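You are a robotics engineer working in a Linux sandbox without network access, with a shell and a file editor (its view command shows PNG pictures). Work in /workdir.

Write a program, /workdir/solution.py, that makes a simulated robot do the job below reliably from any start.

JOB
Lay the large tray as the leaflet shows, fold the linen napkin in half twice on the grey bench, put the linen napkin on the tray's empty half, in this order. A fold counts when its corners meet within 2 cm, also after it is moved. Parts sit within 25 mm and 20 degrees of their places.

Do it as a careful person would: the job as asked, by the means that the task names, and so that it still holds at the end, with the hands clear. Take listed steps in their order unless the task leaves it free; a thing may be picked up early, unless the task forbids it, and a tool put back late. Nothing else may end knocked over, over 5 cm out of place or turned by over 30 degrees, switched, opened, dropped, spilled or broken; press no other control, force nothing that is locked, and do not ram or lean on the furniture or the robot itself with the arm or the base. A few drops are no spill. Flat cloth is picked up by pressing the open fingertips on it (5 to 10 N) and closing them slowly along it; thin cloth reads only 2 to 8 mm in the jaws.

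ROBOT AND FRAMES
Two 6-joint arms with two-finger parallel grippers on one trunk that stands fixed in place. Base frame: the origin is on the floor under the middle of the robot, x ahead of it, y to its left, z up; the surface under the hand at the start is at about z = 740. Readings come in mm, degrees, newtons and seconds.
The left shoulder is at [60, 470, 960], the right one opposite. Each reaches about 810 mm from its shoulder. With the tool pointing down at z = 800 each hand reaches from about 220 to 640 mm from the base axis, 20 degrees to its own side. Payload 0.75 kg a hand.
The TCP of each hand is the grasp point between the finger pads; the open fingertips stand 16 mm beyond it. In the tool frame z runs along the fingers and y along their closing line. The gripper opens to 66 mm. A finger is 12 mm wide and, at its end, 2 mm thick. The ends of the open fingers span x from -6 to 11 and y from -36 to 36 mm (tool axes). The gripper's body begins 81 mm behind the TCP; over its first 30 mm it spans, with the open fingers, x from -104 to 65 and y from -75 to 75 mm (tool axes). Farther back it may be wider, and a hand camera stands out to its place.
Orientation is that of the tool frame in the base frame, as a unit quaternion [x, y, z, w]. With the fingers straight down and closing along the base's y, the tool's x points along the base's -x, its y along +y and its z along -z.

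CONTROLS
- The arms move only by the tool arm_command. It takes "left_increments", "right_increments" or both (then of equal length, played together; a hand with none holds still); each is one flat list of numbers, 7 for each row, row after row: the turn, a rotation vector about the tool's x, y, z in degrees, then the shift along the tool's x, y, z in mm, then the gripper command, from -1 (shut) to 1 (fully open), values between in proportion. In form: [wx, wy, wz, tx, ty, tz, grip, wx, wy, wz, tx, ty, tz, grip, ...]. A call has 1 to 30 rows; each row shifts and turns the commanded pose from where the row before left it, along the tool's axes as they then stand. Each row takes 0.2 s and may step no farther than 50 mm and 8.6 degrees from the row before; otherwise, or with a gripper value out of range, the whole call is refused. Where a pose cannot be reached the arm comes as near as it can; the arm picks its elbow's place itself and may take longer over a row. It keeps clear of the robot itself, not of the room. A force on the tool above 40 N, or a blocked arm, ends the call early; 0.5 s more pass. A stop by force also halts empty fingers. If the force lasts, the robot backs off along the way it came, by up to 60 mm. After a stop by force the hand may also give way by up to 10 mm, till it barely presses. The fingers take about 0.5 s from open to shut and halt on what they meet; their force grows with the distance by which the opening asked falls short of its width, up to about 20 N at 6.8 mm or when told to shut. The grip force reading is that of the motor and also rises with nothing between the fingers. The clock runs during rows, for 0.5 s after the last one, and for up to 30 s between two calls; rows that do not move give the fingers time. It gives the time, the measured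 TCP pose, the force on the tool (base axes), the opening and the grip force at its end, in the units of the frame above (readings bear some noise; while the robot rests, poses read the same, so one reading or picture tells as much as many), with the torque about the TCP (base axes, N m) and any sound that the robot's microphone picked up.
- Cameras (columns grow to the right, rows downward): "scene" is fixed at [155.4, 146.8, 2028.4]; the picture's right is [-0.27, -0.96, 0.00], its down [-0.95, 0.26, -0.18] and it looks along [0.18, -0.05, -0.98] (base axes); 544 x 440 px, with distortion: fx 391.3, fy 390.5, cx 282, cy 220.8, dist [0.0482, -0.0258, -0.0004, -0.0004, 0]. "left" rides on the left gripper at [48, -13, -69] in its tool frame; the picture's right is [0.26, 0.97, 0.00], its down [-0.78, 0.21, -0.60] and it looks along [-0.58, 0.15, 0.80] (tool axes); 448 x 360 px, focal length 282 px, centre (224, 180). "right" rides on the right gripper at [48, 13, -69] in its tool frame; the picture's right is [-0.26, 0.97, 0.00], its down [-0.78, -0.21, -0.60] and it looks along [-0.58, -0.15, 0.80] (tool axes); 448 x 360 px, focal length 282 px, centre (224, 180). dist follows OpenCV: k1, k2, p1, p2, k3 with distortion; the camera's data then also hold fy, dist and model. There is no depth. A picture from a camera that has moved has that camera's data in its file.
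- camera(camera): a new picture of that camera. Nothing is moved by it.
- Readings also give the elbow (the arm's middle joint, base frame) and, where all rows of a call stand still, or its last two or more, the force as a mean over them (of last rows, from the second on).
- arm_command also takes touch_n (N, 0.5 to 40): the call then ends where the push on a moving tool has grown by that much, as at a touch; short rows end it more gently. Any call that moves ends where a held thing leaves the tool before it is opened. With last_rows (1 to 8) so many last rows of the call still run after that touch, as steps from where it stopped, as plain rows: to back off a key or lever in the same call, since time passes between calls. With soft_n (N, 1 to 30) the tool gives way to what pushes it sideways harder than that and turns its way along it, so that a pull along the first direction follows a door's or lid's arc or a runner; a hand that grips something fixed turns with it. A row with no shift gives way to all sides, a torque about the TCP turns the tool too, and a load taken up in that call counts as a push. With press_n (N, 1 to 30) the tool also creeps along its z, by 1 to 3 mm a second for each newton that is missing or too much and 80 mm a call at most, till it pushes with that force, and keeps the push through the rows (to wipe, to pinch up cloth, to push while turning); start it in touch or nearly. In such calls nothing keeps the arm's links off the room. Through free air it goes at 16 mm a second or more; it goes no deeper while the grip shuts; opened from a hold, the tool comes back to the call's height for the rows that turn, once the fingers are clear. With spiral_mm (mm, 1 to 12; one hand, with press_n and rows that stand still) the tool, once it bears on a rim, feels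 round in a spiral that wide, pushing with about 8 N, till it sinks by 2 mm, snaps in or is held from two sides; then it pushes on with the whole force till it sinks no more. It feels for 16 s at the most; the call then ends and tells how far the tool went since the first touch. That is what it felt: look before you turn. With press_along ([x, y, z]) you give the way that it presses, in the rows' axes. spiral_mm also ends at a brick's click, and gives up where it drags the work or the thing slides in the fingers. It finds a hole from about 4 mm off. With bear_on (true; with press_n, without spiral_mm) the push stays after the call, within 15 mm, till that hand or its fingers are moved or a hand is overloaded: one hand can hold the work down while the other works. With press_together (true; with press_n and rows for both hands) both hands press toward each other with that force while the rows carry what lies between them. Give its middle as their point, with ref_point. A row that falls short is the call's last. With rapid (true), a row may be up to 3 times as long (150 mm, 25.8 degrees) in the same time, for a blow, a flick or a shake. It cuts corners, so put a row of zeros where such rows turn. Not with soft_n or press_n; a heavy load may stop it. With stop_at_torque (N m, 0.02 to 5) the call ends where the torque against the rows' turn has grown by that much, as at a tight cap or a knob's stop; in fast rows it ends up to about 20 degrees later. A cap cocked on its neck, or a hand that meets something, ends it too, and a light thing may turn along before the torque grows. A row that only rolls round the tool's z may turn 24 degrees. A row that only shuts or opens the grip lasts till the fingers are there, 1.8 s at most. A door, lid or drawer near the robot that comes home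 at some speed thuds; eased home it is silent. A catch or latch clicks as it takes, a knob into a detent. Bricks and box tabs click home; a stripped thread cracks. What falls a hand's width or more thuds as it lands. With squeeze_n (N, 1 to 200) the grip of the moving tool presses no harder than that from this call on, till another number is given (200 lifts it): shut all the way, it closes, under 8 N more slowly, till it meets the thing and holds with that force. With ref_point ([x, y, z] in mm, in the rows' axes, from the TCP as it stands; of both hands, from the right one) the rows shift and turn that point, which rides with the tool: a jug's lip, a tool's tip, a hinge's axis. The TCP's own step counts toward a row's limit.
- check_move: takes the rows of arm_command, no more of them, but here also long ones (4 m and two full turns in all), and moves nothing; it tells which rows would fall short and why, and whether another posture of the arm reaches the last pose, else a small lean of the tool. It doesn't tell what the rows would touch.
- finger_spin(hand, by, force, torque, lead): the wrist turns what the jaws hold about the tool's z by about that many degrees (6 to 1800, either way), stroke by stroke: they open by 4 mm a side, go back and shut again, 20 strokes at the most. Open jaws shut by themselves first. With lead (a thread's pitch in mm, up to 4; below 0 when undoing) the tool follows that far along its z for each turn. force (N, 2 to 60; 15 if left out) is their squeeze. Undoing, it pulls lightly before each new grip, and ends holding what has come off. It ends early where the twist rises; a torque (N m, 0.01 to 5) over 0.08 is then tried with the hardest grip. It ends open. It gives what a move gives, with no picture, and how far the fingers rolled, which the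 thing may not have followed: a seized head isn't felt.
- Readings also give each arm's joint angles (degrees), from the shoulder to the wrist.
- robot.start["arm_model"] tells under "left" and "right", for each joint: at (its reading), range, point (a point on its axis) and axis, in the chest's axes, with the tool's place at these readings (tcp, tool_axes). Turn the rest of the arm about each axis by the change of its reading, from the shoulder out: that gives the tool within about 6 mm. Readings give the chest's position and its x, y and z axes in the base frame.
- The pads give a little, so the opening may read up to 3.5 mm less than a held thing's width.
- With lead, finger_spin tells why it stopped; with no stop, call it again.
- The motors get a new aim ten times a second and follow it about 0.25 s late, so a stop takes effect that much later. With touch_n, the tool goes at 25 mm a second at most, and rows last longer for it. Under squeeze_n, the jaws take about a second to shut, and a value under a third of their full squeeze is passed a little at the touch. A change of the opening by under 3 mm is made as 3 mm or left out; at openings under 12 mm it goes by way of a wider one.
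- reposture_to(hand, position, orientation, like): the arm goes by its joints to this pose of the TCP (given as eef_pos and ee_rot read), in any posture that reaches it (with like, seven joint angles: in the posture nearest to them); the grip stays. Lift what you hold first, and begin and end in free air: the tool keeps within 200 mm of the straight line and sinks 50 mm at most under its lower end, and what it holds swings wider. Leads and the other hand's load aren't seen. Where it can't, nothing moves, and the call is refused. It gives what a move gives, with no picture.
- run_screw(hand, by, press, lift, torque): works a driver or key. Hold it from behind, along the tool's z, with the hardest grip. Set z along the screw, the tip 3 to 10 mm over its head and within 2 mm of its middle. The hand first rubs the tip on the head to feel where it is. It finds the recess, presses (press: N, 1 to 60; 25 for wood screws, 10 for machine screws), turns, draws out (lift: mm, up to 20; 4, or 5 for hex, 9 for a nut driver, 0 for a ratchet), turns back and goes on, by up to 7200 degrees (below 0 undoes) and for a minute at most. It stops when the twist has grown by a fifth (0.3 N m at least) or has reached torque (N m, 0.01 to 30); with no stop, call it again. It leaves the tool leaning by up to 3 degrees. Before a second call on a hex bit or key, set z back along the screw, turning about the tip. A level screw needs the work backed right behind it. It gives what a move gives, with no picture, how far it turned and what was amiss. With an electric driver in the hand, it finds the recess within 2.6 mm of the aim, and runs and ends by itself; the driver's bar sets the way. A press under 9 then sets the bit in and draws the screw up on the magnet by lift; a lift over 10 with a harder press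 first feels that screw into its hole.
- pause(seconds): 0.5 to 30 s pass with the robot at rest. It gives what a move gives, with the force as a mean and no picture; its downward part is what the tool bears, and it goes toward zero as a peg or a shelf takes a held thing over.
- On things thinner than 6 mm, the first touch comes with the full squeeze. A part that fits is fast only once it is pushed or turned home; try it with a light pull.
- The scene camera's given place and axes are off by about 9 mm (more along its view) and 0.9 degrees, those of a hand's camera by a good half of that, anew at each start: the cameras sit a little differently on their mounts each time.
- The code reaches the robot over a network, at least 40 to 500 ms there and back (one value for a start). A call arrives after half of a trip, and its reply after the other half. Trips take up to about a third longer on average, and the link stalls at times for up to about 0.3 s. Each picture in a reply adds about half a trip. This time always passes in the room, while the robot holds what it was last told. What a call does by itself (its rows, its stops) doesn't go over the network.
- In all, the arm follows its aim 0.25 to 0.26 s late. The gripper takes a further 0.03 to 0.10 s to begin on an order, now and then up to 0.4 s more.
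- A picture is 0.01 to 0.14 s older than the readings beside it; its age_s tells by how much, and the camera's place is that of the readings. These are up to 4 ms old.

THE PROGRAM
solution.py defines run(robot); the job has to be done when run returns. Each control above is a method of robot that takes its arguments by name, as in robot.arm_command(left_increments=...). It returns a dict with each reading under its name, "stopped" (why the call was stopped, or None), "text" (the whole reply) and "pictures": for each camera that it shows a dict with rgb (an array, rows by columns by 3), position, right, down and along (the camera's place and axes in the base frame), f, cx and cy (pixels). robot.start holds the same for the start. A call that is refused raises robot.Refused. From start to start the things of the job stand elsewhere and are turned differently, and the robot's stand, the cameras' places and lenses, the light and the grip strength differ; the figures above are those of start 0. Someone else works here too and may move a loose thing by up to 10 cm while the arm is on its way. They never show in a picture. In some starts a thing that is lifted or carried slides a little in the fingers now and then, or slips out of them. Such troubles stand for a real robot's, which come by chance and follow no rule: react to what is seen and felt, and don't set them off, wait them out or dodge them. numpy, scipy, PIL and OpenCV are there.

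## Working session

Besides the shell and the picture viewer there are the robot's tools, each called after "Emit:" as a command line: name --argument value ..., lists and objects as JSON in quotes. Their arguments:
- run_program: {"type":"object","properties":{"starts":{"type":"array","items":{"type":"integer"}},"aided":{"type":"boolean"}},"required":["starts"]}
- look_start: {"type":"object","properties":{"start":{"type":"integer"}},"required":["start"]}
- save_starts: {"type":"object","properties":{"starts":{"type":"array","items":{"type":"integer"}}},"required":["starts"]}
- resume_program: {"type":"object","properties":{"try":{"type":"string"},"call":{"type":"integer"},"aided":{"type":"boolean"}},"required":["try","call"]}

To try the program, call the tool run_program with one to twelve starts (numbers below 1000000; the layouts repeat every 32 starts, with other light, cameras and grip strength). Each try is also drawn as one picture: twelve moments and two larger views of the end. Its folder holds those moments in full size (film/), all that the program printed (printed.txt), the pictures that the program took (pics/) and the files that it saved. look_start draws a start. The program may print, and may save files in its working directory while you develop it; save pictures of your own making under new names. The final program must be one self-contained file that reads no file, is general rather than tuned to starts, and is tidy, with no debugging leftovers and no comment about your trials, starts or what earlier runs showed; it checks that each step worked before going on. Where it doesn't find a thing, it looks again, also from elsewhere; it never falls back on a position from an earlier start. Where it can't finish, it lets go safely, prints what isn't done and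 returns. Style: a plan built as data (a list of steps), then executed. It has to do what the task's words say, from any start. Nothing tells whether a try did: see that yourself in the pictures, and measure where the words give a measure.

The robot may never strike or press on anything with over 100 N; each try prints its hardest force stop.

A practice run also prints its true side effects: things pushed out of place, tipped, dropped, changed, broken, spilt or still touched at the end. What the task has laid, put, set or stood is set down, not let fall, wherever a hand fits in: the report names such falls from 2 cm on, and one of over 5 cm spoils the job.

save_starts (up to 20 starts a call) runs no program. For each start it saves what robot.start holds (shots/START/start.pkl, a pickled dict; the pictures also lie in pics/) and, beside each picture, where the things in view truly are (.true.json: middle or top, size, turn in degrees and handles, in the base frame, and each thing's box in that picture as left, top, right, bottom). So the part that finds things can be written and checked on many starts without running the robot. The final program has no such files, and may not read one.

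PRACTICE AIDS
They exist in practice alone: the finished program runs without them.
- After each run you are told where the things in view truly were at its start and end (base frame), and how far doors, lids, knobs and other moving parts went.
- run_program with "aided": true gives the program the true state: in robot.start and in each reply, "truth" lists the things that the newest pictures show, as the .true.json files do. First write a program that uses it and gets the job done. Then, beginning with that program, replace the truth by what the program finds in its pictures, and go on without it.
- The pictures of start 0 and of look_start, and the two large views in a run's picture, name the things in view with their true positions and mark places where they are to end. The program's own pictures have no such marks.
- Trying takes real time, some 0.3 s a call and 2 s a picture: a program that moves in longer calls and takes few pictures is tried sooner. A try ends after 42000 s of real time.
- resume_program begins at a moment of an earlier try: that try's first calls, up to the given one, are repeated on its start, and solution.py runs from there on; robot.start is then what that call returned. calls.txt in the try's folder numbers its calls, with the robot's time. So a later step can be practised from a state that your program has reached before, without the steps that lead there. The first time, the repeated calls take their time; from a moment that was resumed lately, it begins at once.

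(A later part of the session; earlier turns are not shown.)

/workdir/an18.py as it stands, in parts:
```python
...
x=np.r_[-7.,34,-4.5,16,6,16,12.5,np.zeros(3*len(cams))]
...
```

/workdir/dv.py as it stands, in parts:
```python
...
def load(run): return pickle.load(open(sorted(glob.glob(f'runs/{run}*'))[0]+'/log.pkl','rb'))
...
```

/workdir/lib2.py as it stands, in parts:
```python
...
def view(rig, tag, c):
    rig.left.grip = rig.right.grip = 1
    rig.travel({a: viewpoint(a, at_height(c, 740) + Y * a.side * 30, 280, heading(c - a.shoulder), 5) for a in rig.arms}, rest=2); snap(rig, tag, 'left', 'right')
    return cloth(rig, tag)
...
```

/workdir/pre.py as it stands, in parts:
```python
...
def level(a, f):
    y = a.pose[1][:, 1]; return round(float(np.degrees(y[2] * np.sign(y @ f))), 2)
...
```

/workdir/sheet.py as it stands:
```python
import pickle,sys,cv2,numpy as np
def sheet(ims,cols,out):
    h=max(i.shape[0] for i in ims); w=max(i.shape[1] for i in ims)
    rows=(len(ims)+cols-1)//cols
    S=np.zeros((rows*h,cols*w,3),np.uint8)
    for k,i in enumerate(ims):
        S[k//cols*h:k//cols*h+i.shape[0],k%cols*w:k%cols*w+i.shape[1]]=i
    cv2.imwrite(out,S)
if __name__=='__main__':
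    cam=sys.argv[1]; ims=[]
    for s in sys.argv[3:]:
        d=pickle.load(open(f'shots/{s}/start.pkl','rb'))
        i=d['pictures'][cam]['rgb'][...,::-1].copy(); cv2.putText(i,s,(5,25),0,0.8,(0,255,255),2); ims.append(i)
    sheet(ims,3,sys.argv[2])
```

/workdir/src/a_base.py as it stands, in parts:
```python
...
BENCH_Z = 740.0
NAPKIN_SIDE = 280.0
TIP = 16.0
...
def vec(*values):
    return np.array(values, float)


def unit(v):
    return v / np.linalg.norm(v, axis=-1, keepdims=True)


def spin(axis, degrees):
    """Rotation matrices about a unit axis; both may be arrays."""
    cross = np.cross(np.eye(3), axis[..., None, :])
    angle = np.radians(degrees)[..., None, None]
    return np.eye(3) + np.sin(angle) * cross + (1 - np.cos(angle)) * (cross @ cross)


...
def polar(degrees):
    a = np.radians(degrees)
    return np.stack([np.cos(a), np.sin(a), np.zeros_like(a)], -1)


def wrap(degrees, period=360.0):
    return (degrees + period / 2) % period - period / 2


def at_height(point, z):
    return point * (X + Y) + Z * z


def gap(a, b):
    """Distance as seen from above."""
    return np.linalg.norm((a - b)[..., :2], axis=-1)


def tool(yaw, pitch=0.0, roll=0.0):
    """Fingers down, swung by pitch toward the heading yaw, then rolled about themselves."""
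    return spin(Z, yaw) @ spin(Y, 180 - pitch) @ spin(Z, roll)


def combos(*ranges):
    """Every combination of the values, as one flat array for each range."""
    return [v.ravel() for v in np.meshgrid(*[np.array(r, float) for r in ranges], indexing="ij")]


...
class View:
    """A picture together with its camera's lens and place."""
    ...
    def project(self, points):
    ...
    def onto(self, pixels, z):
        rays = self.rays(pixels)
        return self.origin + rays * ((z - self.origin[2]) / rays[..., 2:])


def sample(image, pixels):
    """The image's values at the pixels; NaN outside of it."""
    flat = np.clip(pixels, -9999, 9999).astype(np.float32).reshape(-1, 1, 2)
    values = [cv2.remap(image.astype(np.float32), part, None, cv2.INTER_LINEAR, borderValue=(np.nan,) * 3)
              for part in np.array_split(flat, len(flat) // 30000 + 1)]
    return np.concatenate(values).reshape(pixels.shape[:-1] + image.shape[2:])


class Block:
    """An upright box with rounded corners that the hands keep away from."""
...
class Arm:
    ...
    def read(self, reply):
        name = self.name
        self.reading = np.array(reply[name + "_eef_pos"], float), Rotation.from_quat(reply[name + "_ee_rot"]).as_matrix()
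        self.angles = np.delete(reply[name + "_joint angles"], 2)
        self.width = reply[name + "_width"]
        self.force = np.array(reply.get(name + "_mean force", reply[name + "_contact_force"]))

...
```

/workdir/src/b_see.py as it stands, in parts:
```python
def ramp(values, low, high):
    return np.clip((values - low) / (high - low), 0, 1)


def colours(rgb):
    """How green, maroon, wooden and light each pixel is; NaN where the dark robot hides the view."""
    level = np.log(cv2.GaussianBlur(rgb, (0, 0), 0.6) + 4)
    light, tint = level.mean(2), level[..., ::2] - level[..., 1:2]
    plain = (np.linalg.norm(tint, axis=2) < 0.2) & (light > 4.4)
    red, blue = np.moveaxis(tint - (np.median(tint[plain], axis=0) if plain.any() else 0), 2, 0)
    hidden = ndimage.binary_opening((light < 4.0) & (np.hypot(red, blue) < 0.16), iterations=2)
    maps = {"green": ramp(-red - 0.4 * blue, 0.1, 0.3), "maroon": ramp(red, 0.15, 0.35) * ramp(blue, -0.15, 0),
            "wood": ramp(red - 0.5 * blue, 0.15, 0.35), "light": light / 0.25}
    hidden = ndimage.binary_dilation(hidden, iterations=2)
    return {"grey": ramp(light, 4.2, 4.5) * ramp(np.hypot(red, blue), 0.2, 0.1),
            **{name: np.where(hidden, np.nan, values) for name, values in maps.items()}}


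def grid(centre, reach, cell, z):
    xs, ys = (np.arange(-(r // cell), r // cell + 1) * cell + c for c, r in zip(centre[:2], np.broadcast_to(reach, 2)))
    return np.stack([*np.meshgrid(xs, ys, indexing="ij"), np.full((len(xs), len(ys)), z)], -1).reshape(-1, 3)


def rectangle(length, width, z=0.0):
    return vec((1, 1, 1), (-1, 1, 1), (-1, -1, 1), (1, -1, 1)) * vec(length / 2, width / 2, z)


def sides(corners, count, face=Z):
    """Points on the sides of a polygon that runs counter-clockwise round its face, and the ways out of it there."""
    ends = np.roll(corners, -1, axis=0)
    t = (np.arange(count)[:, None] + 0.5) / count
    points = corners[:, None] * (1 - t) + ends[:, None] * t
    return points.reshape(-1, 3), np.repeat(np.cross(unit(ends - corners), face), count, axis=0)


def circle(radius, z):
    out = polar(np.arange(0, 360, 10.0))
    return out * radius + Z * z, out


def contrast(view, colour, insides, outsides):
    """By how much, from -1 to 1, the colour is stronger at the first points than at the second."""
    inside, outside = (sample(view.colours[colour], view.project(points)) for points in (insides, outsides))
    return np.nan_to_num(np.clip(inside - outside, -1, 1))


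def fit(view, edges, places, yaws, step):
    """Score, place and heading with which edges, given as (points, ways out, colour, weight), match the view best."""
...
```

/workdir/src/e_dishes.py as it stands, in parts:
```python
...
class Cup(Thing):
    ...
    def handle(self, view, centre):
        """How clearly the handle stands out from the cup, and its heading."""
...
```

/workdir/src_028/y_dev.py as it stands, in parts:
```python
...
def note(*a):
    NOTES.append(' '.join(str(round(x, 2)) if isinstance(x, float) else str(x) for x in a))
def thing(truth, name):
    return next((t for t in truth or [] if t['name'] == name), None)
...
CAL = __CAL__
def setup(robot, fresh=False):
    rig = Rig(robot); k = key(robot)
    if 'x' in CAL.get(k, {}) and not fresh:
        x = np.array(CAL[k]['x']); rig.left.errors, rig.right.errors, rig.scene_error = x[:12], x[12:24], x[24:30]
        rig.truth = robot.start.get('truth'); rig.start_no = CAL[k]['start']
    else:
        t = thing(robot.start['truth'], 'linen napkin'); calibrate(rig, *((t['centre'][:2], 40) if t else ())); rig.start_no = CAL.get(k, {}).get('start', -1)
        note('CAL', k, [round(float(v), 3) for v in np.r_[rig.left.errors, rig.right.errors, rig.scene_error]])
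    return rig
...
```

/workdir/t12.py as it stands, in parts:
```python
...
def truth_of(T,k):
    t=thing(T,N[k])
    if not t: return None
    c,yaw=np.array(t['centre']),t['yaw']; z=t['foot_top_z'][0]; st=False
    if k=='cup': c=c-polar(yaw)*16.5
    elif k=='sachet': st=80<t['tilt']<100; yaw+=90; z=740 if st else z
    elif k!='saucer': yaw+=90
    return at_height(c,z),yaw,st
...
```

```bash
cd /workdir && cat an18.py; echo ------; cat t12.py; echo ------; cat t14.py; echo ------; cat t15.py; echo -----; cat dv.py; echo ----; cat vw.py; echo ----; cat dry.py fake.py; ls runs | cut -c1-3 | sort | uniq -c
```

```text
from dv import *
def trace(view, image, points, tangents, reach):
    pixels = view.project(points)
    ahead = unit(view.project(points + tangents) - pixels + 1e-9)
    normals = np.stack([-ahead[:, 1], ahead[:, 0]], 1)
    offsets = np.arange(-reach - 1, reach + 1.01, 0.25)
    profile = sample(image, pixels[:, None] + offsets[:, None] * normals[:, None])
    fall = np.nan_to_num((profile[:, :-8] - profile[:, 8:]) / np.nanmax(np.nan_to_num(profile), 1)[:, None].clip(1))
    peak = fall.argmax(1)
    return pixels + offsets[4:-4][peak, None] * normals, normals, (fall.max(1) > 0.06) & (peak > 0) & (peak < fall.shape[1] - 1)
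def model(m):
    c=A([(m[0],m[1],-2),(m[2],33,m[3]),(m[4],33,m[5]),(m[6],33,-2)]); t=np.linspace(.2,.8,6)[:,None]
    p=(c[:-1,None]*(1-t)+c[1:,None]*t).reshape(-1,3); d=np.repeat(unit(np.diff(c,axis=0)),6,0)
    return np.r_[p,p*vec(1,-1,1)],np.r_[d,-d*vec(1,-1,1)]
A=np.array
cams=[]
for run in ('028','027'):
  for s,L in logs(run):
    if run=='027' and s in('0','1','11'): continue
    for cam in ('left','right'):
        ls=[l for l in L if l['cam']==cam and arm_of(l).width>65 and not l['tag'].startswith('hover')][:6]
        if not ls: continue
        v=view_of(ls[0]); p,m=v.tool; v=v.placed(m.T@(v.origin-p),m.T@v.axes)
        cams.append((s+cam[0],v,np.max([cv2.GaussianBlur(l['pic']['rgb'].mean(2),(0,0),.7) for l in ls],0),len(ls)))
x=np.r_[-7.,34,-4.5,16,6,16,12.5,np.zeros(3*len(cams))]
for reach in (12,6,3):
    P,T=model(x[:7]); E=[trace(v.shifted(np.r_[x[7+3*k:10+3*k],0,0,0]),im,P,T*SIGN,reach) for SIGN in [float(sys.argv[1])] for k,(n,v,im,_) in enumerate(cams)]
    def res(x):
        P,_=model(x[:7]); return [((v.placed(v.origin+x[7+3*k:10+3*k],v.axes).project(P)-e)*nn).sum(1)[g] for k,((n,v,im,_),(e,nn,g)) in enumerate(zip(cams,E))]
    x=least_squares(lambda x:np.concatenate([*res(x),x[7:]/3]),x,loss='soft_l1',f_scale=.5).x
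    print(x[:7].round(2).tolist(),np.mean([e[2].mean() for e in E]))
for k,(r,c) in enumerate(zip(res(x),cams)): print(c[0],c[3],len(r),f'{np.sqrt(np.mean(r**2)):.2f}',x[7+3*k:10+3*k],end=' | ')
print(); print(x[7:].reshape(-1,3).std(0))
------
from dv import *
N={'tray':'large wooden tray','saucer':'green saucer','cup':'green cup','sachet':'sugar sachet','leaflet':'leaflet'}
def truth_of(T,k):
    t=thing(T,N[k])
    if not t: return None
    c,yaw=np.array(t['centre']),t['yaw']; z=t['foot_top_z'][0]; st=False
    if k=='cup': c=c-polar(yaw)*16.5
    elif k=='sachet': st=80<t['tilt']<100; yaw+=90; z=740 if st else z
    elif k!='saucer': yaw+=90
    return at_height(c,z),yaw,st
K=dict(tray=Tray,saucer=Saucer,cup=Cup,sachet=Sachet,leaflet=Leaflet)
if __name__=='__main__':
  k=sys.argv[1]; t0=0
  for s,L in logs('028'):
    out=[]
    for i,l in enumerate(L):
        if not (l['tag'].endswith(k) or l['tag']=='final' and l['cam']!='scene' or l['tag']=='start') or i>45: continue
        tr=truth_of(l['truth'],k)
        if not tr: continue
        th=K[k](); th.standing=tr[2]; v=view_of(l); t0=time.time()
        sc,p,yaw=th.find(v,*((vec(560,-100),(330,750)) if l['tag']=='start' else (tr[0]+vec(20,-30,0),120)),tr[0][2])
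        extra=''
        if k=='cup': h,yaw=th.handle(v,p); extra=f'h{h:.2f}'
        e=(p-tr[0])[:2]; dy=0 if k=='saucer' else wrap(yaw-tr[1],360 if k=='cup' else 180)
        out.append(f"{i}{l['tag'][0]} {sc:.2f}({e[0]:.0f},{e[1]:.0f},{dy:.0f}){extra}")
    print(s,' '.join(out),f'{time.time()-t0:.1f}s')
------
from dv import *
from t12 import truth_of
import json
for n in list(range(16))+[32,33,34,35,36,37,38,39,160]:
    st=pickle.load(open(f'shots/{n}/start.pkl','rb')); v=View(st['pictures']['scene']); T=[]
    for f in glob.glob(f'shots/{n}/pics/*.true.json'):
        d=json.load(open(f)); T+=d if isinstance(d,list) else d.get('things',d)
    out=[]
    for k,th in (('leaflet',Leaflet()),('tray',Tray()),('saucer',Saucer()),('cup',Cup()),('sachet',Sachet())):
        sc,p,yaw=th.find(v,vec(560,-100),(330,750),740.); tr=truth_of(T,k)
        out.append(f"{k} {sc:.2f} "+(f"e{(p-tr[0])[:2].round().astype(int)} {wrap(yaw-tr[1],180)*(k not in('cup','saucer')):.0f}" if tr else f"@{p[:2].round().astype(int)} {yaw:.0f}"))
    print(n,' | '.join(out))
------
from dv import *
import fake
from t12 import truth_of
A=np.array
def world(n):
    f=fake.Fake(n,globals()); rig=Rig(f); T=f.start['truth']; v=View(f.start['pictures']['scene'])
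    tray=Tray(); h=thing(T,"tray's empty half"); b=thing(T,'grey bench')['top']; tray.centre=A([b[0]-170,b[1]-265,740.])
    hold=Holder(); hold.centre,hold.yaw,_=truth_of(T,'sachet'); leaf=Leaflet(); tr=truth_of(T,'leaflet')
    if tr: leaf.centre,leaf.yaw=tr[:2]
    else: _,leaf.centre,leaf.yaw=leaf.find(v,vec(760,-300),(100,400),740.)
    s=Saucer(); s.centre=tray.spot(88,33); c=Cup(); c.centre=s.centre+Z*7; c.yaw=180
    return rig,tray,[b for t in (tray,hold,leaf,s,c) for b in t.blocks()],A(thing(T,'linen napkin')['own_corners'])
def lays(xs, ys, kinds): return A([(x, y, *k) for x in xs for y in ys for k in kinds], float)
if __name__=='__main__':
  for n in range(16):
    rig,tray,blocks,c=world(n); front=tray.centre[0]-190; ang=90+wrap(heading(c[0]-c[1])-90,90); out=[]
    f1,f2=Fold(124,40,60,7),Fold(48,54,100,13)
    first=[f1.pinch_eases(a,c.mean(0)[None],vec(ang),blocks).max() for a in rig.arms]
    for name,kinds in (('now',[(a,-1) for a in (5,15,25,35)]),('mirror',[(a,-1) for a in (145,155,165,175)]),('back',[(a,1) for a in (5,15,25,35)])):
        def second(middles, angles, aheads):
            e = [f2.pinch_eases(a, middles, wrap(angles,180) + 90, blocks).max(1) for a in rig.arms]; return np.minimum(*e), np.zeros(len(angles))
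        del NOTES[:]
        try: f1.plan(rig,vec(400,0,740),90,lays(range(340,481,20),range(-160,261,20),kinds),blocks,front,second)
        except Trouble: pass
        out.append(name+' '+(NOTES[-1][5:].replace('.0','').replace('. ',' ').replace('740','').replace('  ',' ') if NOTES else ''))
    print(n,c.mean(0)[:2].astype(int),round(ang),tray.centre[:2].astype(int),np.round(first),*['\n    '+o for o in out])
-----
import glob,sys,time
src=''.join(open(f).read() for f in sorted(glob.glob('src/[a-y]_*.py')))
src=src.replace('__CAL__','{}').replace('__STATE__','None')
exec(compile(src,'solution_src','exec'))
open('tmp/solution_src.py','w').write(src)
from sheet import sheet
def load(run): return pickle.load(open(sorted(glob.glob(f'runs/{run}*'))[0]+'/log.pkl','rb'))
def arm_of(l,name=None):
    a=Arm.__new__(Arm); a.__dict__.update(l['arms'][name or l['cam']]); return a
def view_of(l):
    v=View(l['pic'])
    if l['cam']=='scene': return v.shifted(l['scene_error'])
    a=arm_of(l); return a.calibrated(v,a.angles,a.errors)
def canvas(v,sc=1):
    return cv2.resize(v.rgb[...,::-1].astype(np.uint8),None,fx=sc,fy=sc,interpolation=cv2.INTER_CUBIC)
def dots(im,px,col=(0,0,255),sc=1,r=1):
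    for p in np.reshape(px,(-1,2)):
        if np.all(np.abs(p)<3000): cv2.circle(im,tuple(np.int32(((p+.5)*sc-.5)*16)),int(r*16),col,-1,cv2.LINE_AA,4)
def last(n=None):
    n=n or sorted(glob.glob('runs/*/log.pkl'))[-1].split('/')[1][:3]
    return sorted(glob.glob(f'runs/{n}*'),key=lambda r:int(r.split('start')[1].split('_')[0]))
def logs(n=None): return [(r.split('start')[1],pickle.load(open(r+'/log.pkl','rb'))) for r in last(n) if glob.glob(r+'/log.pkl')]
def tile(l,sc,label=''):
    im=l['pic']['rgb'][...,::-1].copy()
    im=cv2.rotate(im,cv2.ROTATE_180) if l['cam']!='scene' else cv2.resize(im,(448,360),interpolation=cv2.INTER_AREA)
    im=cv2.resize(im,None,fx=sc,fy=sc,interpolation=cv2.INTER_AREA if sc<1 else cv2.INTER_CUBIC)
    cv2.putText(im,f"{label} {l['cam'][0]} {l['tag']}",(4,14),0,0.45,(0,255,255),1,cv2.LINE_AA); return im
----
# vw.py run|- starts|- cols scale sel...   sel: index, a:b, tag or tag/cam-letter
from dv import *
run,starts,cols,sc,*sel=sys.argv[1:]; ims=[]
for s,L in logs(None if run=='-' else run):
    if starts!='-' and s not in starts.split(','): continue
    idx=[]
    for q in sel or [':']:
        if ':' in q: a,b=q.split(':'); idx+=list(range(len(L)))[int(a) if a else None:int(b) if b else None]
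        elif q.lstrip('-').isdigit(): idx.append(int(q)%len(L))
        else:
            t,c=(q.split('/')+[''])[:2]; idx+=[i for i,l in enumerate(L) if l['tag'].startswith(t) and l['cam'].startswith(c)]
    ims+=[tile(L[i],float(sc),f'{s}:{i}') for i in sorted(set(idx))]
sheet(ims,int(cols),'tmp/a.png')
----
import sys,os
from fake import *
for n in sys.argv[1:]:
    G={'__name__':'sol'}; exec(compile(open('solution.py').read(),'solution.py','exec'),G)
    f=Fake(int(n),G); os.chdir('tmp'); G['run'](f); os.chdir('..')
    print(n,'t',round(f.t),'calls',f.calls,' | '.join(x[:300] for x in G['NOTES'] if x.startswith(('pitch','Trace','plan','solo'))))
"""Offline dry run of solution.py's motion with a kinematic stand-in (pictures and truth stay those of the start)."""
import pickle,sys,numpy as np,json,glob
from scipy.spatial.transform import Rotation as R
import os
def truth(n):
    T={}
    for f in sorted(glob.glob('/workdir/shots/*/**/*.true.json',recursive=True)):
        if int(f.split('/')[3])%32==n%32:
            j=json.load(open(f))
            for t in (j if isinstance(j,list) else j['things']): T.setdefault(t['name'],t)
    return T
class Fake:
    class Refused(Exception): pass
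    def __init__(s,n,G):
        s.start=pickle.load(open(f'shots/{n}/start.pkl','rb')); s.start['truth']=list(truth(n).values()); s.G=G; s.t=0; s.calls=0; s.told=set(); s.thick=1.6
        s.arms={k:G['Arm'](k,s.start) for k in ('left','right')}; s.p={k:a.reading for k,a in s.arms.items()}; s.grip={k:1 for k in s.arms}
    def reply(s):
        r=dict(stopped=None,time_s=s.t,text='')
        for k,a in s.arms.items():
            q=a.joints(*s.p[k]); r.update({k+'_eef_pos':s.p[k][0],k+'_ee_rot':R.from_matrix(s.p[k][1]).as_quat(),k+'_joint angles':np.insert(q,2,0),k+'_width':max(s.thick,(s.grip[k]+1)*33),k+'_contact_force':[0,0,0],k+'_finger_force':0})
        return r
    def arm_command(s,**kw):
        s.calls+=1
        if 'squeeze_n' in kw: s.thick=49 if kw['squeeze_n']<20 else 1.6
        for k,a in s.arms.items():
            rows=np.reshape(kw.get(k+'_increments',[]),(-1,7))
            for r in rows:
                assert np.linalg.norm(r[:3])<=8.6 and np.linalg.norm(r[3:6])<=50,r
                p,m=s.p[k]; q0=a.joints(p,m); s.p[k]=p+m@r[3:6],m@R.from_rotvec(np.radians(r[:3])).as_matrix(); s.grip[k]=r[6]
                sl=a.slack(*s.p[k]); dq=np.abs(a.joints(*s.p[k])-q0).max()
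                if (sl<-1 or dq>40) and s.calls not in s.told: s.told.add(s.calls); print('call',s.calls,k,'slack %.1f dq %.0f'%(sl,dq),np.round(s.p[k][0]))
        s.t+=0.5+0.2*max(len(kw.get(k+'_increments',[]))//7 for k in s.arms)
        return s.reply()
    def camera(s,camera): return dict(pictures={camera:s.start['pictures'][camera]},truth=s.start['truth'])
      1 002
      1 003
      3 004
      1 005
      4 007
      7 009
      6 010
      6 011
      6 012
      6 013
      6 014
      6 015
     12 016
      1 017
      1 018
     12 019
     12 021
     12 022
     12 023
     12 024
      3 025
     12 026
     12 027
     12 028
```

```bash
cd /workdir && python3 vw.py 027 0,1,32,33,64,65 6 0.7 end1 end2 end3 && python3 - <<'E'
import cv2
print(cv2.imread('/workdir/tmp/a.png').shape)
E
```

```text
(1260, 1884, 3)
```

View /workdir/tmp/a.png

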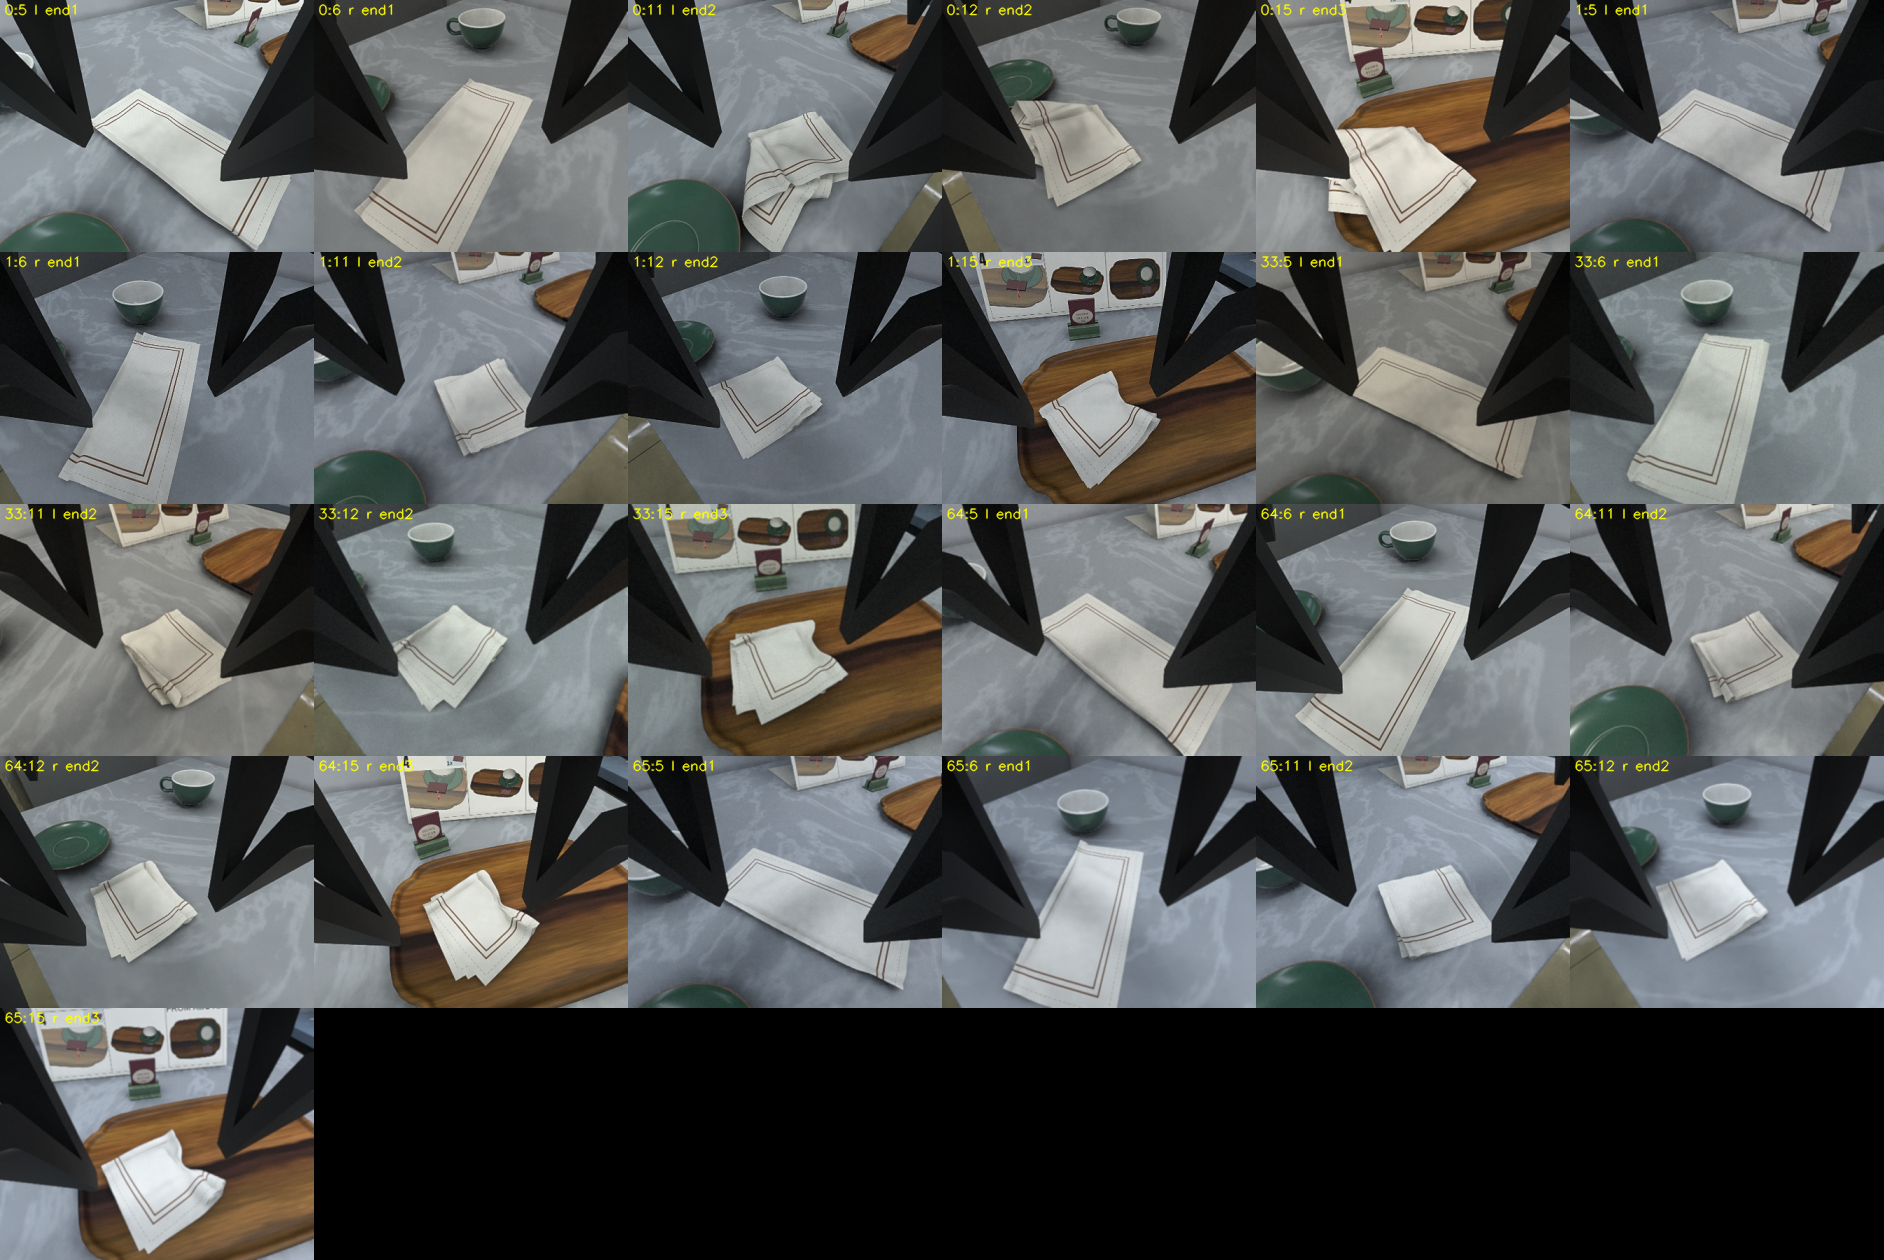

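View /workdir/start0/pics/000_scene.png

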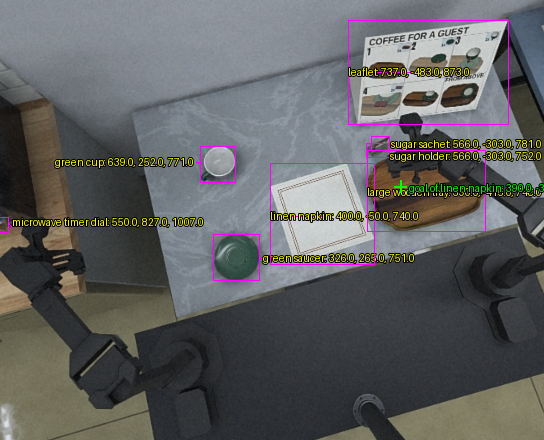

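```bash
cd /workdir && cp -r src src_tmp_before_rewrite && rm src/c_cal.py src/d_cloth.py src/e_dishes.py src/f_table.py && python3 - <<'E'
s=open('src/b_see.py').read()
s=s.replace('''    """How green, maroon, wooden and light each pixel is; NaN where the dark robot hides the view."""''','''    """How grey, green, maroon, wooden and light each pixel is; NaN where the dark robot hides the view."""''')
s=s.replace('''"wood": ramp(red - 0.5 * blue, 0.15, 0.35), "light": light / 0.25}
''','''"wood": ramp(red - 0.5 * blue, 0.15, 0.35), "light": light * 4,
            "cloth": cv2.morphologyEx(light * 4, cv2.MORPH_CLOSE, cv2.getStructuringElement(cv2.MORPH_ELLIPSE, (11, 11)))}
''')
s+='''

class Trace:
    """Where, within reach pixels of an outline, the brightness falls most steeply from its left to its right."""

    def __init__(self, view, brightness, points, tangents, reach):
        pixels = view.project(points)
        ahead = unit(view.project(points + tangents) - pixels + 1e-9)
        self.normals = np.stack([-ahead[:, 1], ahead[:, 0]], 1)
        offsets = np.arange(-reach - 1, reach + 1.01, 0.25)
        profile = sample(brightness, pixels[:, None] + offsets[:, None] * self.normals[:, None])
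        fall = np.nan_to_num((profile[:, :-8] - profile[:, 8:]) / np.nan_to_num(profile).max(1, keepdims=True).clip(1))
        peak = fall.argmax(1)
        self.pixels = pixels + offsets[4:-4][peak, None] * self.normals
        self.good = (fall.max(1) > 0.065) & (peak > 0) & (peak < fall.shape[1] - 1)

    def misfit(self, view, points):
        return ((view.project(points) - self.pixels) * self.normals).sum(1)[self.good]


def register(view, brightness, points, tangents, reach):
    """The view, shifted till an outline that is up to reach mm off lies on its edges, and the trace of those."""
    change, reach = np.zeros(6), reach * view.lens[0, 0] / np.linalg.norm(points.mean(0) - view.origin)
    for pixels in (max(4, reach), max(3, reach / 3), 2):
        trace = Trace(view.shifted(change), brightness, points, tangents, pixels)
        change = least_squares(lambda x: np.r_[trace.misfit(view.shifted(x), points), x[:3] / 20, x[3:] / 2],
                               change, loss="soft_l1", f_scale=0.4).x
    trace.good[trace.good] = np.abs(trace.misfit(view.shifted(change), points)) < 1.2
    return view.shifted(change), trace
'''
open('src/b_see.py','w').write(s)
E
cat > src/c_things.py <<'E'


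def in_frame(poses, centre, yaw):
    """Takes poses from the own frame of a thing at this place into the base frame."""
    frame = spin(Z, yaw)
    return centre + (frame @ poses[0][..., None])[..., 0], frame @ poses[1]


def stages(*poses):
    """Joins the hover, near, hold and lifted poses of some holds, which are given by their fingertips."""
    tips, axes = (np.stack(np.broadcast_arrays(*part), 1) for part in zip(*poses))
    return tips - axes[..., 2] * TIP, axes


class Thing:
    """Something on the bench: the middle of its foot and its heading, once it has been seen."""

    centre, yaw, rounding, hollow, symmetry, least = None, 0.0, 0.0, False, 180, 0.4
    distance, pitches = 280, (0, -15, 15)

    def find(self, view, around, reach):
        """Score, foot and heading of what looks most like the thing within reach of a point."""
        return fit(view, self.edges(), grid(around, reach, self.step, around[2]), np.array(self.yaws, float), self.step)

    def see(self, view, around, reach, level):
        """Takes the thing's place from a view, if it shows clearly there; level gives the height that it stands on."""
        score, centre, yaw = self.find(view, at_height(around, level(around)), reach)
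        note("see", self.name, score, centre, yaw)  # dev
        if score < self.least:
            return False
        if level(centre) != centre[2]:
            _, centre, yaw = self.find(view, at_height(centre, level(centre)), 2 * self.step)
        self.centre = centre
        if len(self.yaws) > 1:
            self.yaw += wrap(yaw - self.yaw, self.symmetry)
        return True

    def blocks(self):
        return [Block(self.centre, self.yaw, self.size, self.centre[2] + self.height, self.rounding, self.hollow)]


class Leaflet(Thing):
    name, size, height, step, yaws = "leaflet", (195, 420), 265, 12, range(-24, 25, 3)

    def edges(self):
        corners = rectangle(*self.size) + vec(1, 0, 0, 1)[:, None] * Z * self.height
        return [(*sides(corners, 10, unit(vec(-self.height, 0, self.size[0]))), "light", 1)]

    def blocks(self):
        return [Block(self.centre + polar(self.yaw) * 24 * k, self.yaw, (195 - 48 * k, 420), BENCH_Z + 67 * (k + 1)) for k in range(4)]


class Tray(Thing):
    name, size, height, rounding, hollow, floor = "tray", (266, 381), 16, 70, True, 8
    step, yaws, distance = 14, range(-90, 90, 6), 400

    def edges(self):
        quarter = vec((132, 35, 15), (128, 110, 15), (120, 137, 15), (95, 158, 15), (80, 178, 15), (55, 188, 15))
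        half = np.r_[quarter, quarter[::-1] * vec(-1, 1, 1)]
        return [(*sides(np.r_[half, half * vec(-1, -1, 1)], 2), "wood", 1)]

    def spot(self, right, back):
        """A point on the tray's floor, given from its middle."""
        return self.centre + spin(Z, self.yaw) @ vec(back, -right, self.floor)


class Saucer(Thing):
    name, size, height, rounding, well = "saucer", (153, 153), 21, 76, 7
    step, yaws, symmetry, least, distance = 10, [0], 30, 0.35, 300
    opening, parting, squeeze, widths = 30, 24, 200, (1, 16)

    def edges(self):
        return [(*circle(74, 20), "green", 1)]

    def holds(self, laid=False):
        """One finger slides in under the rim; once lifted, the hand swings down so that the saucer hangs level."""
        around, roll, pitch = combos(range(0, 360, 15), (-90, 90), (50, 42))
        out, axes = polar(around), tool(around + 180, pitch, roll)
        tips = out * 64 + Z * 4.2 + tool(around + 180, pitch + 90)[..., 2] * self.opening / 2
        return stages((tips + out * 50 + Z * 55, axes), (tips + out * 17 + Z, axes), (tips, axes),
                      (tips + Z * 42, tool(around + 180, 64, roll))), (pitch - 50) / 4


class Cup(Thing):
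    name, size, height, rounding = "cup", (104, 104), 63, 52
    step, yaws, symmetry, least, pitches = 6, [0], 360, 0.33, (-12, 18, 0)
    opening, parting, squeeze, widths = 36, 24, 200, (1, 12)

    def edges(self):
        return [(*circle(52, 61), "light", 1), (*circle(52, 61), "green", -1)]

    def see(self, view, *where):
        """The cup counts as seen only with its handle, whose heading is the cup's."""
        if not super().see(view, *where):
            return False
        yaws, bow = np.arange(0, 360.0, 2), np.radians(np.arange(-90, 91, 15))
        ring = np.c_[68 + 13 * np.cos(bow), 0 * bow, 37 + 14 * np.sin(bow)]
        points = [self.centre + ring @ np.swapaxes(spin(Z, yaws + aside), 1, 2) for aside in (0, -16, 16)]
        scores = sum(contrast(view, "green", points[0], beside).mean(1) for beside in points[1:]) / 2
        scores = ndimage.gaussian_filter1d(scores, 1.5, mode="wrap")
        note("handle", scores.max(), wrap(yaws[scores.argmax()]))  # dev
        if scores.max() > 0.28:
            self.yaw = wrap(yaws[scores.argmax()])
        return scores.max() > 0.28

    def blocks(self):
        return [*super().blocks(), Block(self.centre + polar(self.yaw) * 65, self.yaw, (40, 14), self.centre[2] + 56, 7)]

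    def holds(self, laid=False):
        """The wall is pinched just under the rim, away from the handle."""
        around, roll, skew = combos(range(45, 316, 15), (-90, 90), (-36, -18, 0, 18, 36))
        axes = tool(around + 180, 13, roll) @ spin(Y, skew)
        fingers = axes[..., 2]
        tips = polar(around) * 47.5 + Z * 55 + fingers * TIP
        return stages((tips - fingers * 75, axes), (tips - fingers * 32, axes), (tips, axes), (tips + Z * 46, axes)), -np.abs(skew) / 18


class Holder(Thing):
    name, size, height = "sugar holder", (40, 64), 24


class Sachet(Thing):
    """Its heading runs through its face while it stands in the holder, and along its length once it lies."""

    name, size, standing = "sugar sachet", (72, 50), True
    step, yaws, least, distance, pitches = 6, range(-90, 90, 12), 0.45, 260, (5, 20, -10)
    opening, parting, squeeze, widths = 66, 58, 5, (42, 54)

    def __init__(self, holder):
        self.holder = holder

    def edges(self):
        if not self.standing:
            return [(*sides(rectangle(*self.size, 3), 8), "maroon", 1)]
        points, outs = sides(vec((0, -25, 24), (0, 25, 24), (0, 25, 77), (0, -25, 77)), 8, X)
        return [(points[12:28], outs[12:28], "maroon", 2), (*sides(rectangle(*self.holder.size, 8), 5), "green", 1)]

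    def see(self, view, around, reach, level):
        """It is looked for as it was last known, standing or lying, and then the other way."""
        for _ in range(2):
            if super().see(view, around, reach, level):
                if self.standing:
                    self.holder.centre, self.holder.yaw = self.centre, self.yaw
                return True
            self.standing = not self.standing
        return False

    def blocks(self):
        if self.standing:
            return [Block(self.centre, self.yaw, (6, 50), self.centre[2] + 77)]
        return [Block(self.centre, self.yaw, self.size, self.centre[2] + 5, hollow=True)]

    def holds(self, laid=False):
        """It is held by its side edges near one end, so that it can swing flat between the fingertips."""
        end, roll, pitch, skew, lean = combos((0, 180), (0, 180), range(5, 56, 10), (0, -10, 10, -20, 20), (25, 35))
        if self.standing and not laid:
            axes = spin(X, skew) @ tool(end, pitch, roll)
            tips, lift = Z * (63 - np.abs(skew[:, None]) * 0.4) + axes[..., 2] * 6, 28
        else:
            axes = tool(end, -lean, roll)
            tips, lift = polar(end) * 19 + Z * 4.5, 45
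        fingers = axes[..., 2]
        liking = -np.abs(pitch + lean - 70) / 20 - np.abs(skew) / 5
        return stages((tips - fingers * 75, axes), (tips - fingers * 30, axes), (tips, axes), (tips + Z * lift, axes)), liking


class Napkin(Thing):
    """Its own y points to an open edge; once it is folded twice, its own x points to the second crease."""

    name, height, folds, step, least, distance, pitches = "napkin", 8, 0, 12, 0.45, 400, (-15, 0, -15)

    @property
    def size(self):
        return ((NAPKIN_SIDE, NAPKIN_SIDE), (NAPKIN_SIDE, 122), (124, 124))[self.folds]

    @property
    def symmetry(self):
        return 180 if self.folds == 1 else 90

    @property
    def yaws(self):
        return range(0, self.symmetry, 5)

    def edges(self):
        return [(*sides(rectangle(*self.size, 1), 12), "cloth", 1)]

    def outline(self, centre, yaw):
        """The corners of the napkin's ideal shape at a place."""
        return centre + rectangle(*self.size, 0.5 + self.folds) @ spin(Z, yaw).T

    @staticmethod
    def brightness(view):
        return np.exp(view.colours["cloth"] / 4)

    def see(self, view, *where):
        """Also finds the corners of the four-sided shape that it really has, and the points of its rim."""
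        if not super().see(view, *where):
            return False
        corners = ideal = self.outline(self.centre, self.yaw)
        for reach in (14, 7, 4):
            points, outs = sides(corners, 20)
            trace = Trace(view, self.brightness(view), points, np.cross(Z, outs), reach * view.lens[0, 0] / self.distance)
            rim = view.onto(trace.pixels, ideal[0, 2])

            def moved(x):
                return ideal + np.c_[x.reshape(4, 2), np.zeros(4)]

            def misfit(x):
                points, outs = sides(moved(x), 20)
                return np.r_[((points - rim) * outs).sum(1)[trace.good], x / 30, (pdist(moved(x)) - pdist(ideal)) / 12]
            corners = moved(least_squares(misfit, (corners - ideal)[:, :2].ravel(), loss="soft_l1").x)
        self.corners, self.rim, self.tangents = corners, rim[trace.good], np.cross(Z, outs)[trace.good]
        note("corners", corners[:, :2].round(1).tolist(), trace.good.reshape(4, -1).sum(1))  # dev
        return trace.good.reshape(4, -1).sum(1).min() >= 7

    def as_seen(self, view, point):
        """Where a hand that has this view finds a point of the napkin; None if the napkin no longer lies there."""
        shifted, trace = register(view, self.brightness(view), self.rim, self.tangents, 10)
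        seen = view.onto(shifted.project(point), point[2])
        note("as seen", seen - point, int(trace.good.sum()), len(self.rim))  # dev
        return seen if trace.good.sum() > 11 and gap(seen, point) < 9 else None
E
sed -i 's/^from scipy.spatial.transform import Rotation/from scipy.spatial.distance import pdist\nfrom scipy.spatial.transform import Rotation/' src/a_base.py
cat > t16.py <<'E'
# wide scene search: true score/err and best false score
from dv import *
from t12 import truth_of
import json
for n in [int(a) for a in sys.argv[1:]]:
    st=pickle.load(open(f'shots/{n}/start.pkl','rb')); v=View(st['pictures']['scene']); T=[]
    for f in glob.glob(f'shots/{n}/pics/*.true.json'):
        d=json.load(open(f)); T+=d if isinstance(d,list) else d.get('things',d)
    out=[]; lying=Sachet(Holder()); lying.standing=False
    for k,th in (('napkin',Napkin()),('leaflet',Leaflet()),('tray',Tray()),('saucer',Saucer()),('cup',Cup()),('sachet',Sachet(Holder())),('lying',lying)):
        t0=time.time(); G=grid(vec(540,-100),(300,700),th.step,740.); sc,p,yaw=fit(v,th.edges(),G,np.array(th.yaws,float),th.step); t0=time.time()-t0
        f=fit(v,th.edges(),G[gap(G,p)>th.size[0]*.7],np.array(th.yaws,float),th.step)[0] if k not in('sachet','lying') else 0
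        tr=(np.array(thing(T,'linen napkin')['centre']),) if k=='napkin' else truth_of(T,k) if k!='lying' else None
        out.append(f"{k[:4]} {sc:.2f}/{f:.2f} "+(f"e{gap(p,tr[0]):.0f}" if tr else f"@{p[0]:.0f},{p[1]:.0f}")+(f" {t0:.1f}s" if n==0 else ''))
    print(n,' | '.join(out))
E
sed -i 's/^K=dict.*/K=dict(tray=Tray,saucer=Saucer,cup=Cup,sachet=lambda:Sachet(Holder()),leaflet=Leaflet)/' t12.py
sed -i 's/^def setup(robot, fresh=False):/def setup_old(robot, fresh=False):/' src/y_dev.py
time python3 t16.py 0 1 2 3 4 5 6 7 8 9 10 11 12 13 14 15
```

```text
0 napk 0.91/0.35 e23 1.4s | leaf 0.55/0.33 e70 0.9s | tray 0.64/0.18 e21 1.5s | sauc 0.88/0.13 e21 0.1s | cup 0.52/0.33 e28 0.6s | sach 0.34/0.00 e26 3.4s | lyin 0.13/0.00 @591,-313 3.2s
1 napk 0.99/0.31 e15 | leaf 0.64/0.49 e13 | tray 0.83/0.19 e22 | sauc 0.89/0.12 e7 | cup 0.52/0.27 e11 | sach 0.63/0.00 e22 | lyin 0.31/0.00 @722,-381
2 napk 1.00/0.37 e28 | leaf 0.71/0.52 @742,-179 | tray 0.98/0.16 @432,-340 | sauc 0.82/0.11 e28 | cup 0.53/0.29 e30 | sach 0.61/0.00 e25 | lyin 0.31/0.00 @623,-312
3 napk 0.85/0.43 e11 | leaf 0.30/0.56 e626 | tray 0.73/0.20 e14 | sauc 0.68/0.13 e10 | cup 0.51/0.26 e11 | sach 0.51/0.00 e11 | lyin 0.28/0.00 @637,-93
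4 napk 0.98/0.38 e10 | leaf 0.62/0.33 @792,-416 | tray 0.69/0.20 e3 | sauc 0.33/0.11 e18 | cup 0.37/0.30 e16 | sach 0.56/0.00 e5 | lyin 0.32/0.00 @641,-349
5 napk 1.00/0.35 e7 | leaf 0.63/0.44 @745,-340 | tray 0.68/0.18 e7 | sauc 0.90/0.12 e8 | cup 0.53/0.33 e9 | sach 0.42/0.00 e8 | lyin 0.18/0.00 @579,-134
6 napk 0.66/0.48 e19 | leaf 0.65/0.41 @788,-456 | tray 0.80/0.15 e16 | sauc 0.89/0.07 e21 | cup 0.52/0.29 e22 | sach 0.55/0.00 e15 | lyin 0.30/0.00 @693,-252
7 napk 0.71/0.42 e4 | leaf 0.50/0.35 @733,-477 | tray 0.84/0.15 e4 | sauc 0.58/0.11 e3 | cup 0.53/0.28 e4 | sach 0.58/0.00 e6 | lyin 0.32/0.00 @624,-360
8 napk 0.52/0.33 e16 | leaf 0.40/0.31 e505 | tray 0.47/0.21 e12 | sauc 0.90/0.11 e9 | cup 0.29/0.26 e530 | sach 0.72/0.00 e23 | lyin 0.38/0.00 @647,-283
9 napk 0.97/0.28 e27 | leaf 0.35/0.58 @410,82 | tray 0.83/0.10 @462,-300 | sauc 0.91/0.11 e28 | cup 0.51/0.25 e34 | sach 0.62/0.00 e29 | lyin 0.32/0.00 @647,-207
10 napk 0.89/0.36 e23 | leaf 0.36/0.50 e636 | tray 0.67/0.15 e21 | sauc 0.47/0.14 e25 | cup 0.34/0.27 e28 | sach 0.54/0.00 e24 | lyin 0.32/0.00 @570,-214
11 napk 0.73/0.33 e14 | leaf 0.35/0.47 e525 | tray 0.61/0.22 e17 | sauc 0.88/0.12 e11 | cup 0.52/0.26 e12 | sach 0.35/0.00 e15 | lyin 0.11/0.00 @550,-218
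12 napk 0.86/0.30 e27 | leaf 0.40/0.35 e23 | tray 0.53/0.19 e26 | sauc 0.58/0.08 e28 | cup 0.52/0.20 e26 | sach 0.59/0.00 e25 | lyin 0.29/0.00 @605,-360
13 napk 0.90/0.30 e19 | leaf 0.49/0.36 e22 | tray 0.72/0.17 e25 | sauc 0.63/0.10 e15 | cup 0.35/0.23 e16 | sach 0.66/0.00 e24 | lyin 0.38/0.00 @670,-282
14 napk 0.85/0.40 e28 | leaf 0.59/0.45 @776,-331 | tray 0.70/0.18 e20 | sauc 0.86/0.08 e33 | cup 0.52/0.27 e33 | sach 0.51/0.00 e21 | lyin 0.30/0.00 @552,-386
15 napk 0.86/0.54 e40 | leaf 0.39/0.17 @750,-278 | tray 0.48/0.26 @471,-319 | sauc 0.82/0.12 e44 | cup 0.51/0.25 e44 | sach 0.68/0.00 e36 | lyin 0.28/0.00 @729,-70
real	3m8.218s
user	2m51.037s
sys	0m17.183s
```

```bash
cd /workdir && cat > t17.py <<'E'
from dv import *
from t12 import truth_of
import json
ims=[]
for n in (0,1,3,8,10,11,12,13):
    st=pickle.load(open(f'shots/{n}/start.pkl','rb')); v=View(st['pictures']['scene']); T=[]
    for f in glob.glob(f'shots/{n}/pics/*.true.json'):
        d=json.load(open(f)); T+=d if isinstance(d,list) else d.get('things',d)
    c,yaw,_=truth_of(T,'leaflet'); t=thing(T,'leaflet'); print(n,c,yaw,t['size'] if 'size' in t else t)
    up,side=np.meshgrid(np.arange(380,-60,-1.5),np.arange(270,-270,-1.5),indexing='ij')
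    P=c+(vec(-96.5,0,0)+unit(vec(193,0,265))*up[...,None]+Y*side[...,None])@spin(Z,yaw).T
    im=np.nan_to_num(sample(v.rgb,v.project(P)))[...,::-1].astype(np.uint8).copy()
    cv2.rectangle(im,(40,int(52/1.5)),(320,int(380/1.5)),(0,0,255),1); ims.append(im)
sheet(ims,4,'tmp/a.png')
E
python3 t17.py
```

```text
0 [ 737. -483.  740.] -8.0 [420.0, 193.0, 265.0]
1 [ 806. -377.  740.] -6.0 [420.0, 193.0, 265.0]
3 [ 756. -176.  740.] -9.0 [420.0, 193.0, 265.0]
8 [ 813. -317.  740.] 6.0 [420.0, 193.0, 265.0]
10 [ 732. -438.  740.] -2.0 [420.0, 193.0, 265.0]
11 [ 733. -239.  740.] -5.0 [420.0, 193.0, 265.0]
12 [ 818. -313.  740.] -8.0 [420.0, 193.0, 265.0]
13 [ 811. -412.  740.] 5.0 [420.0, 193.0, 265.0]
```

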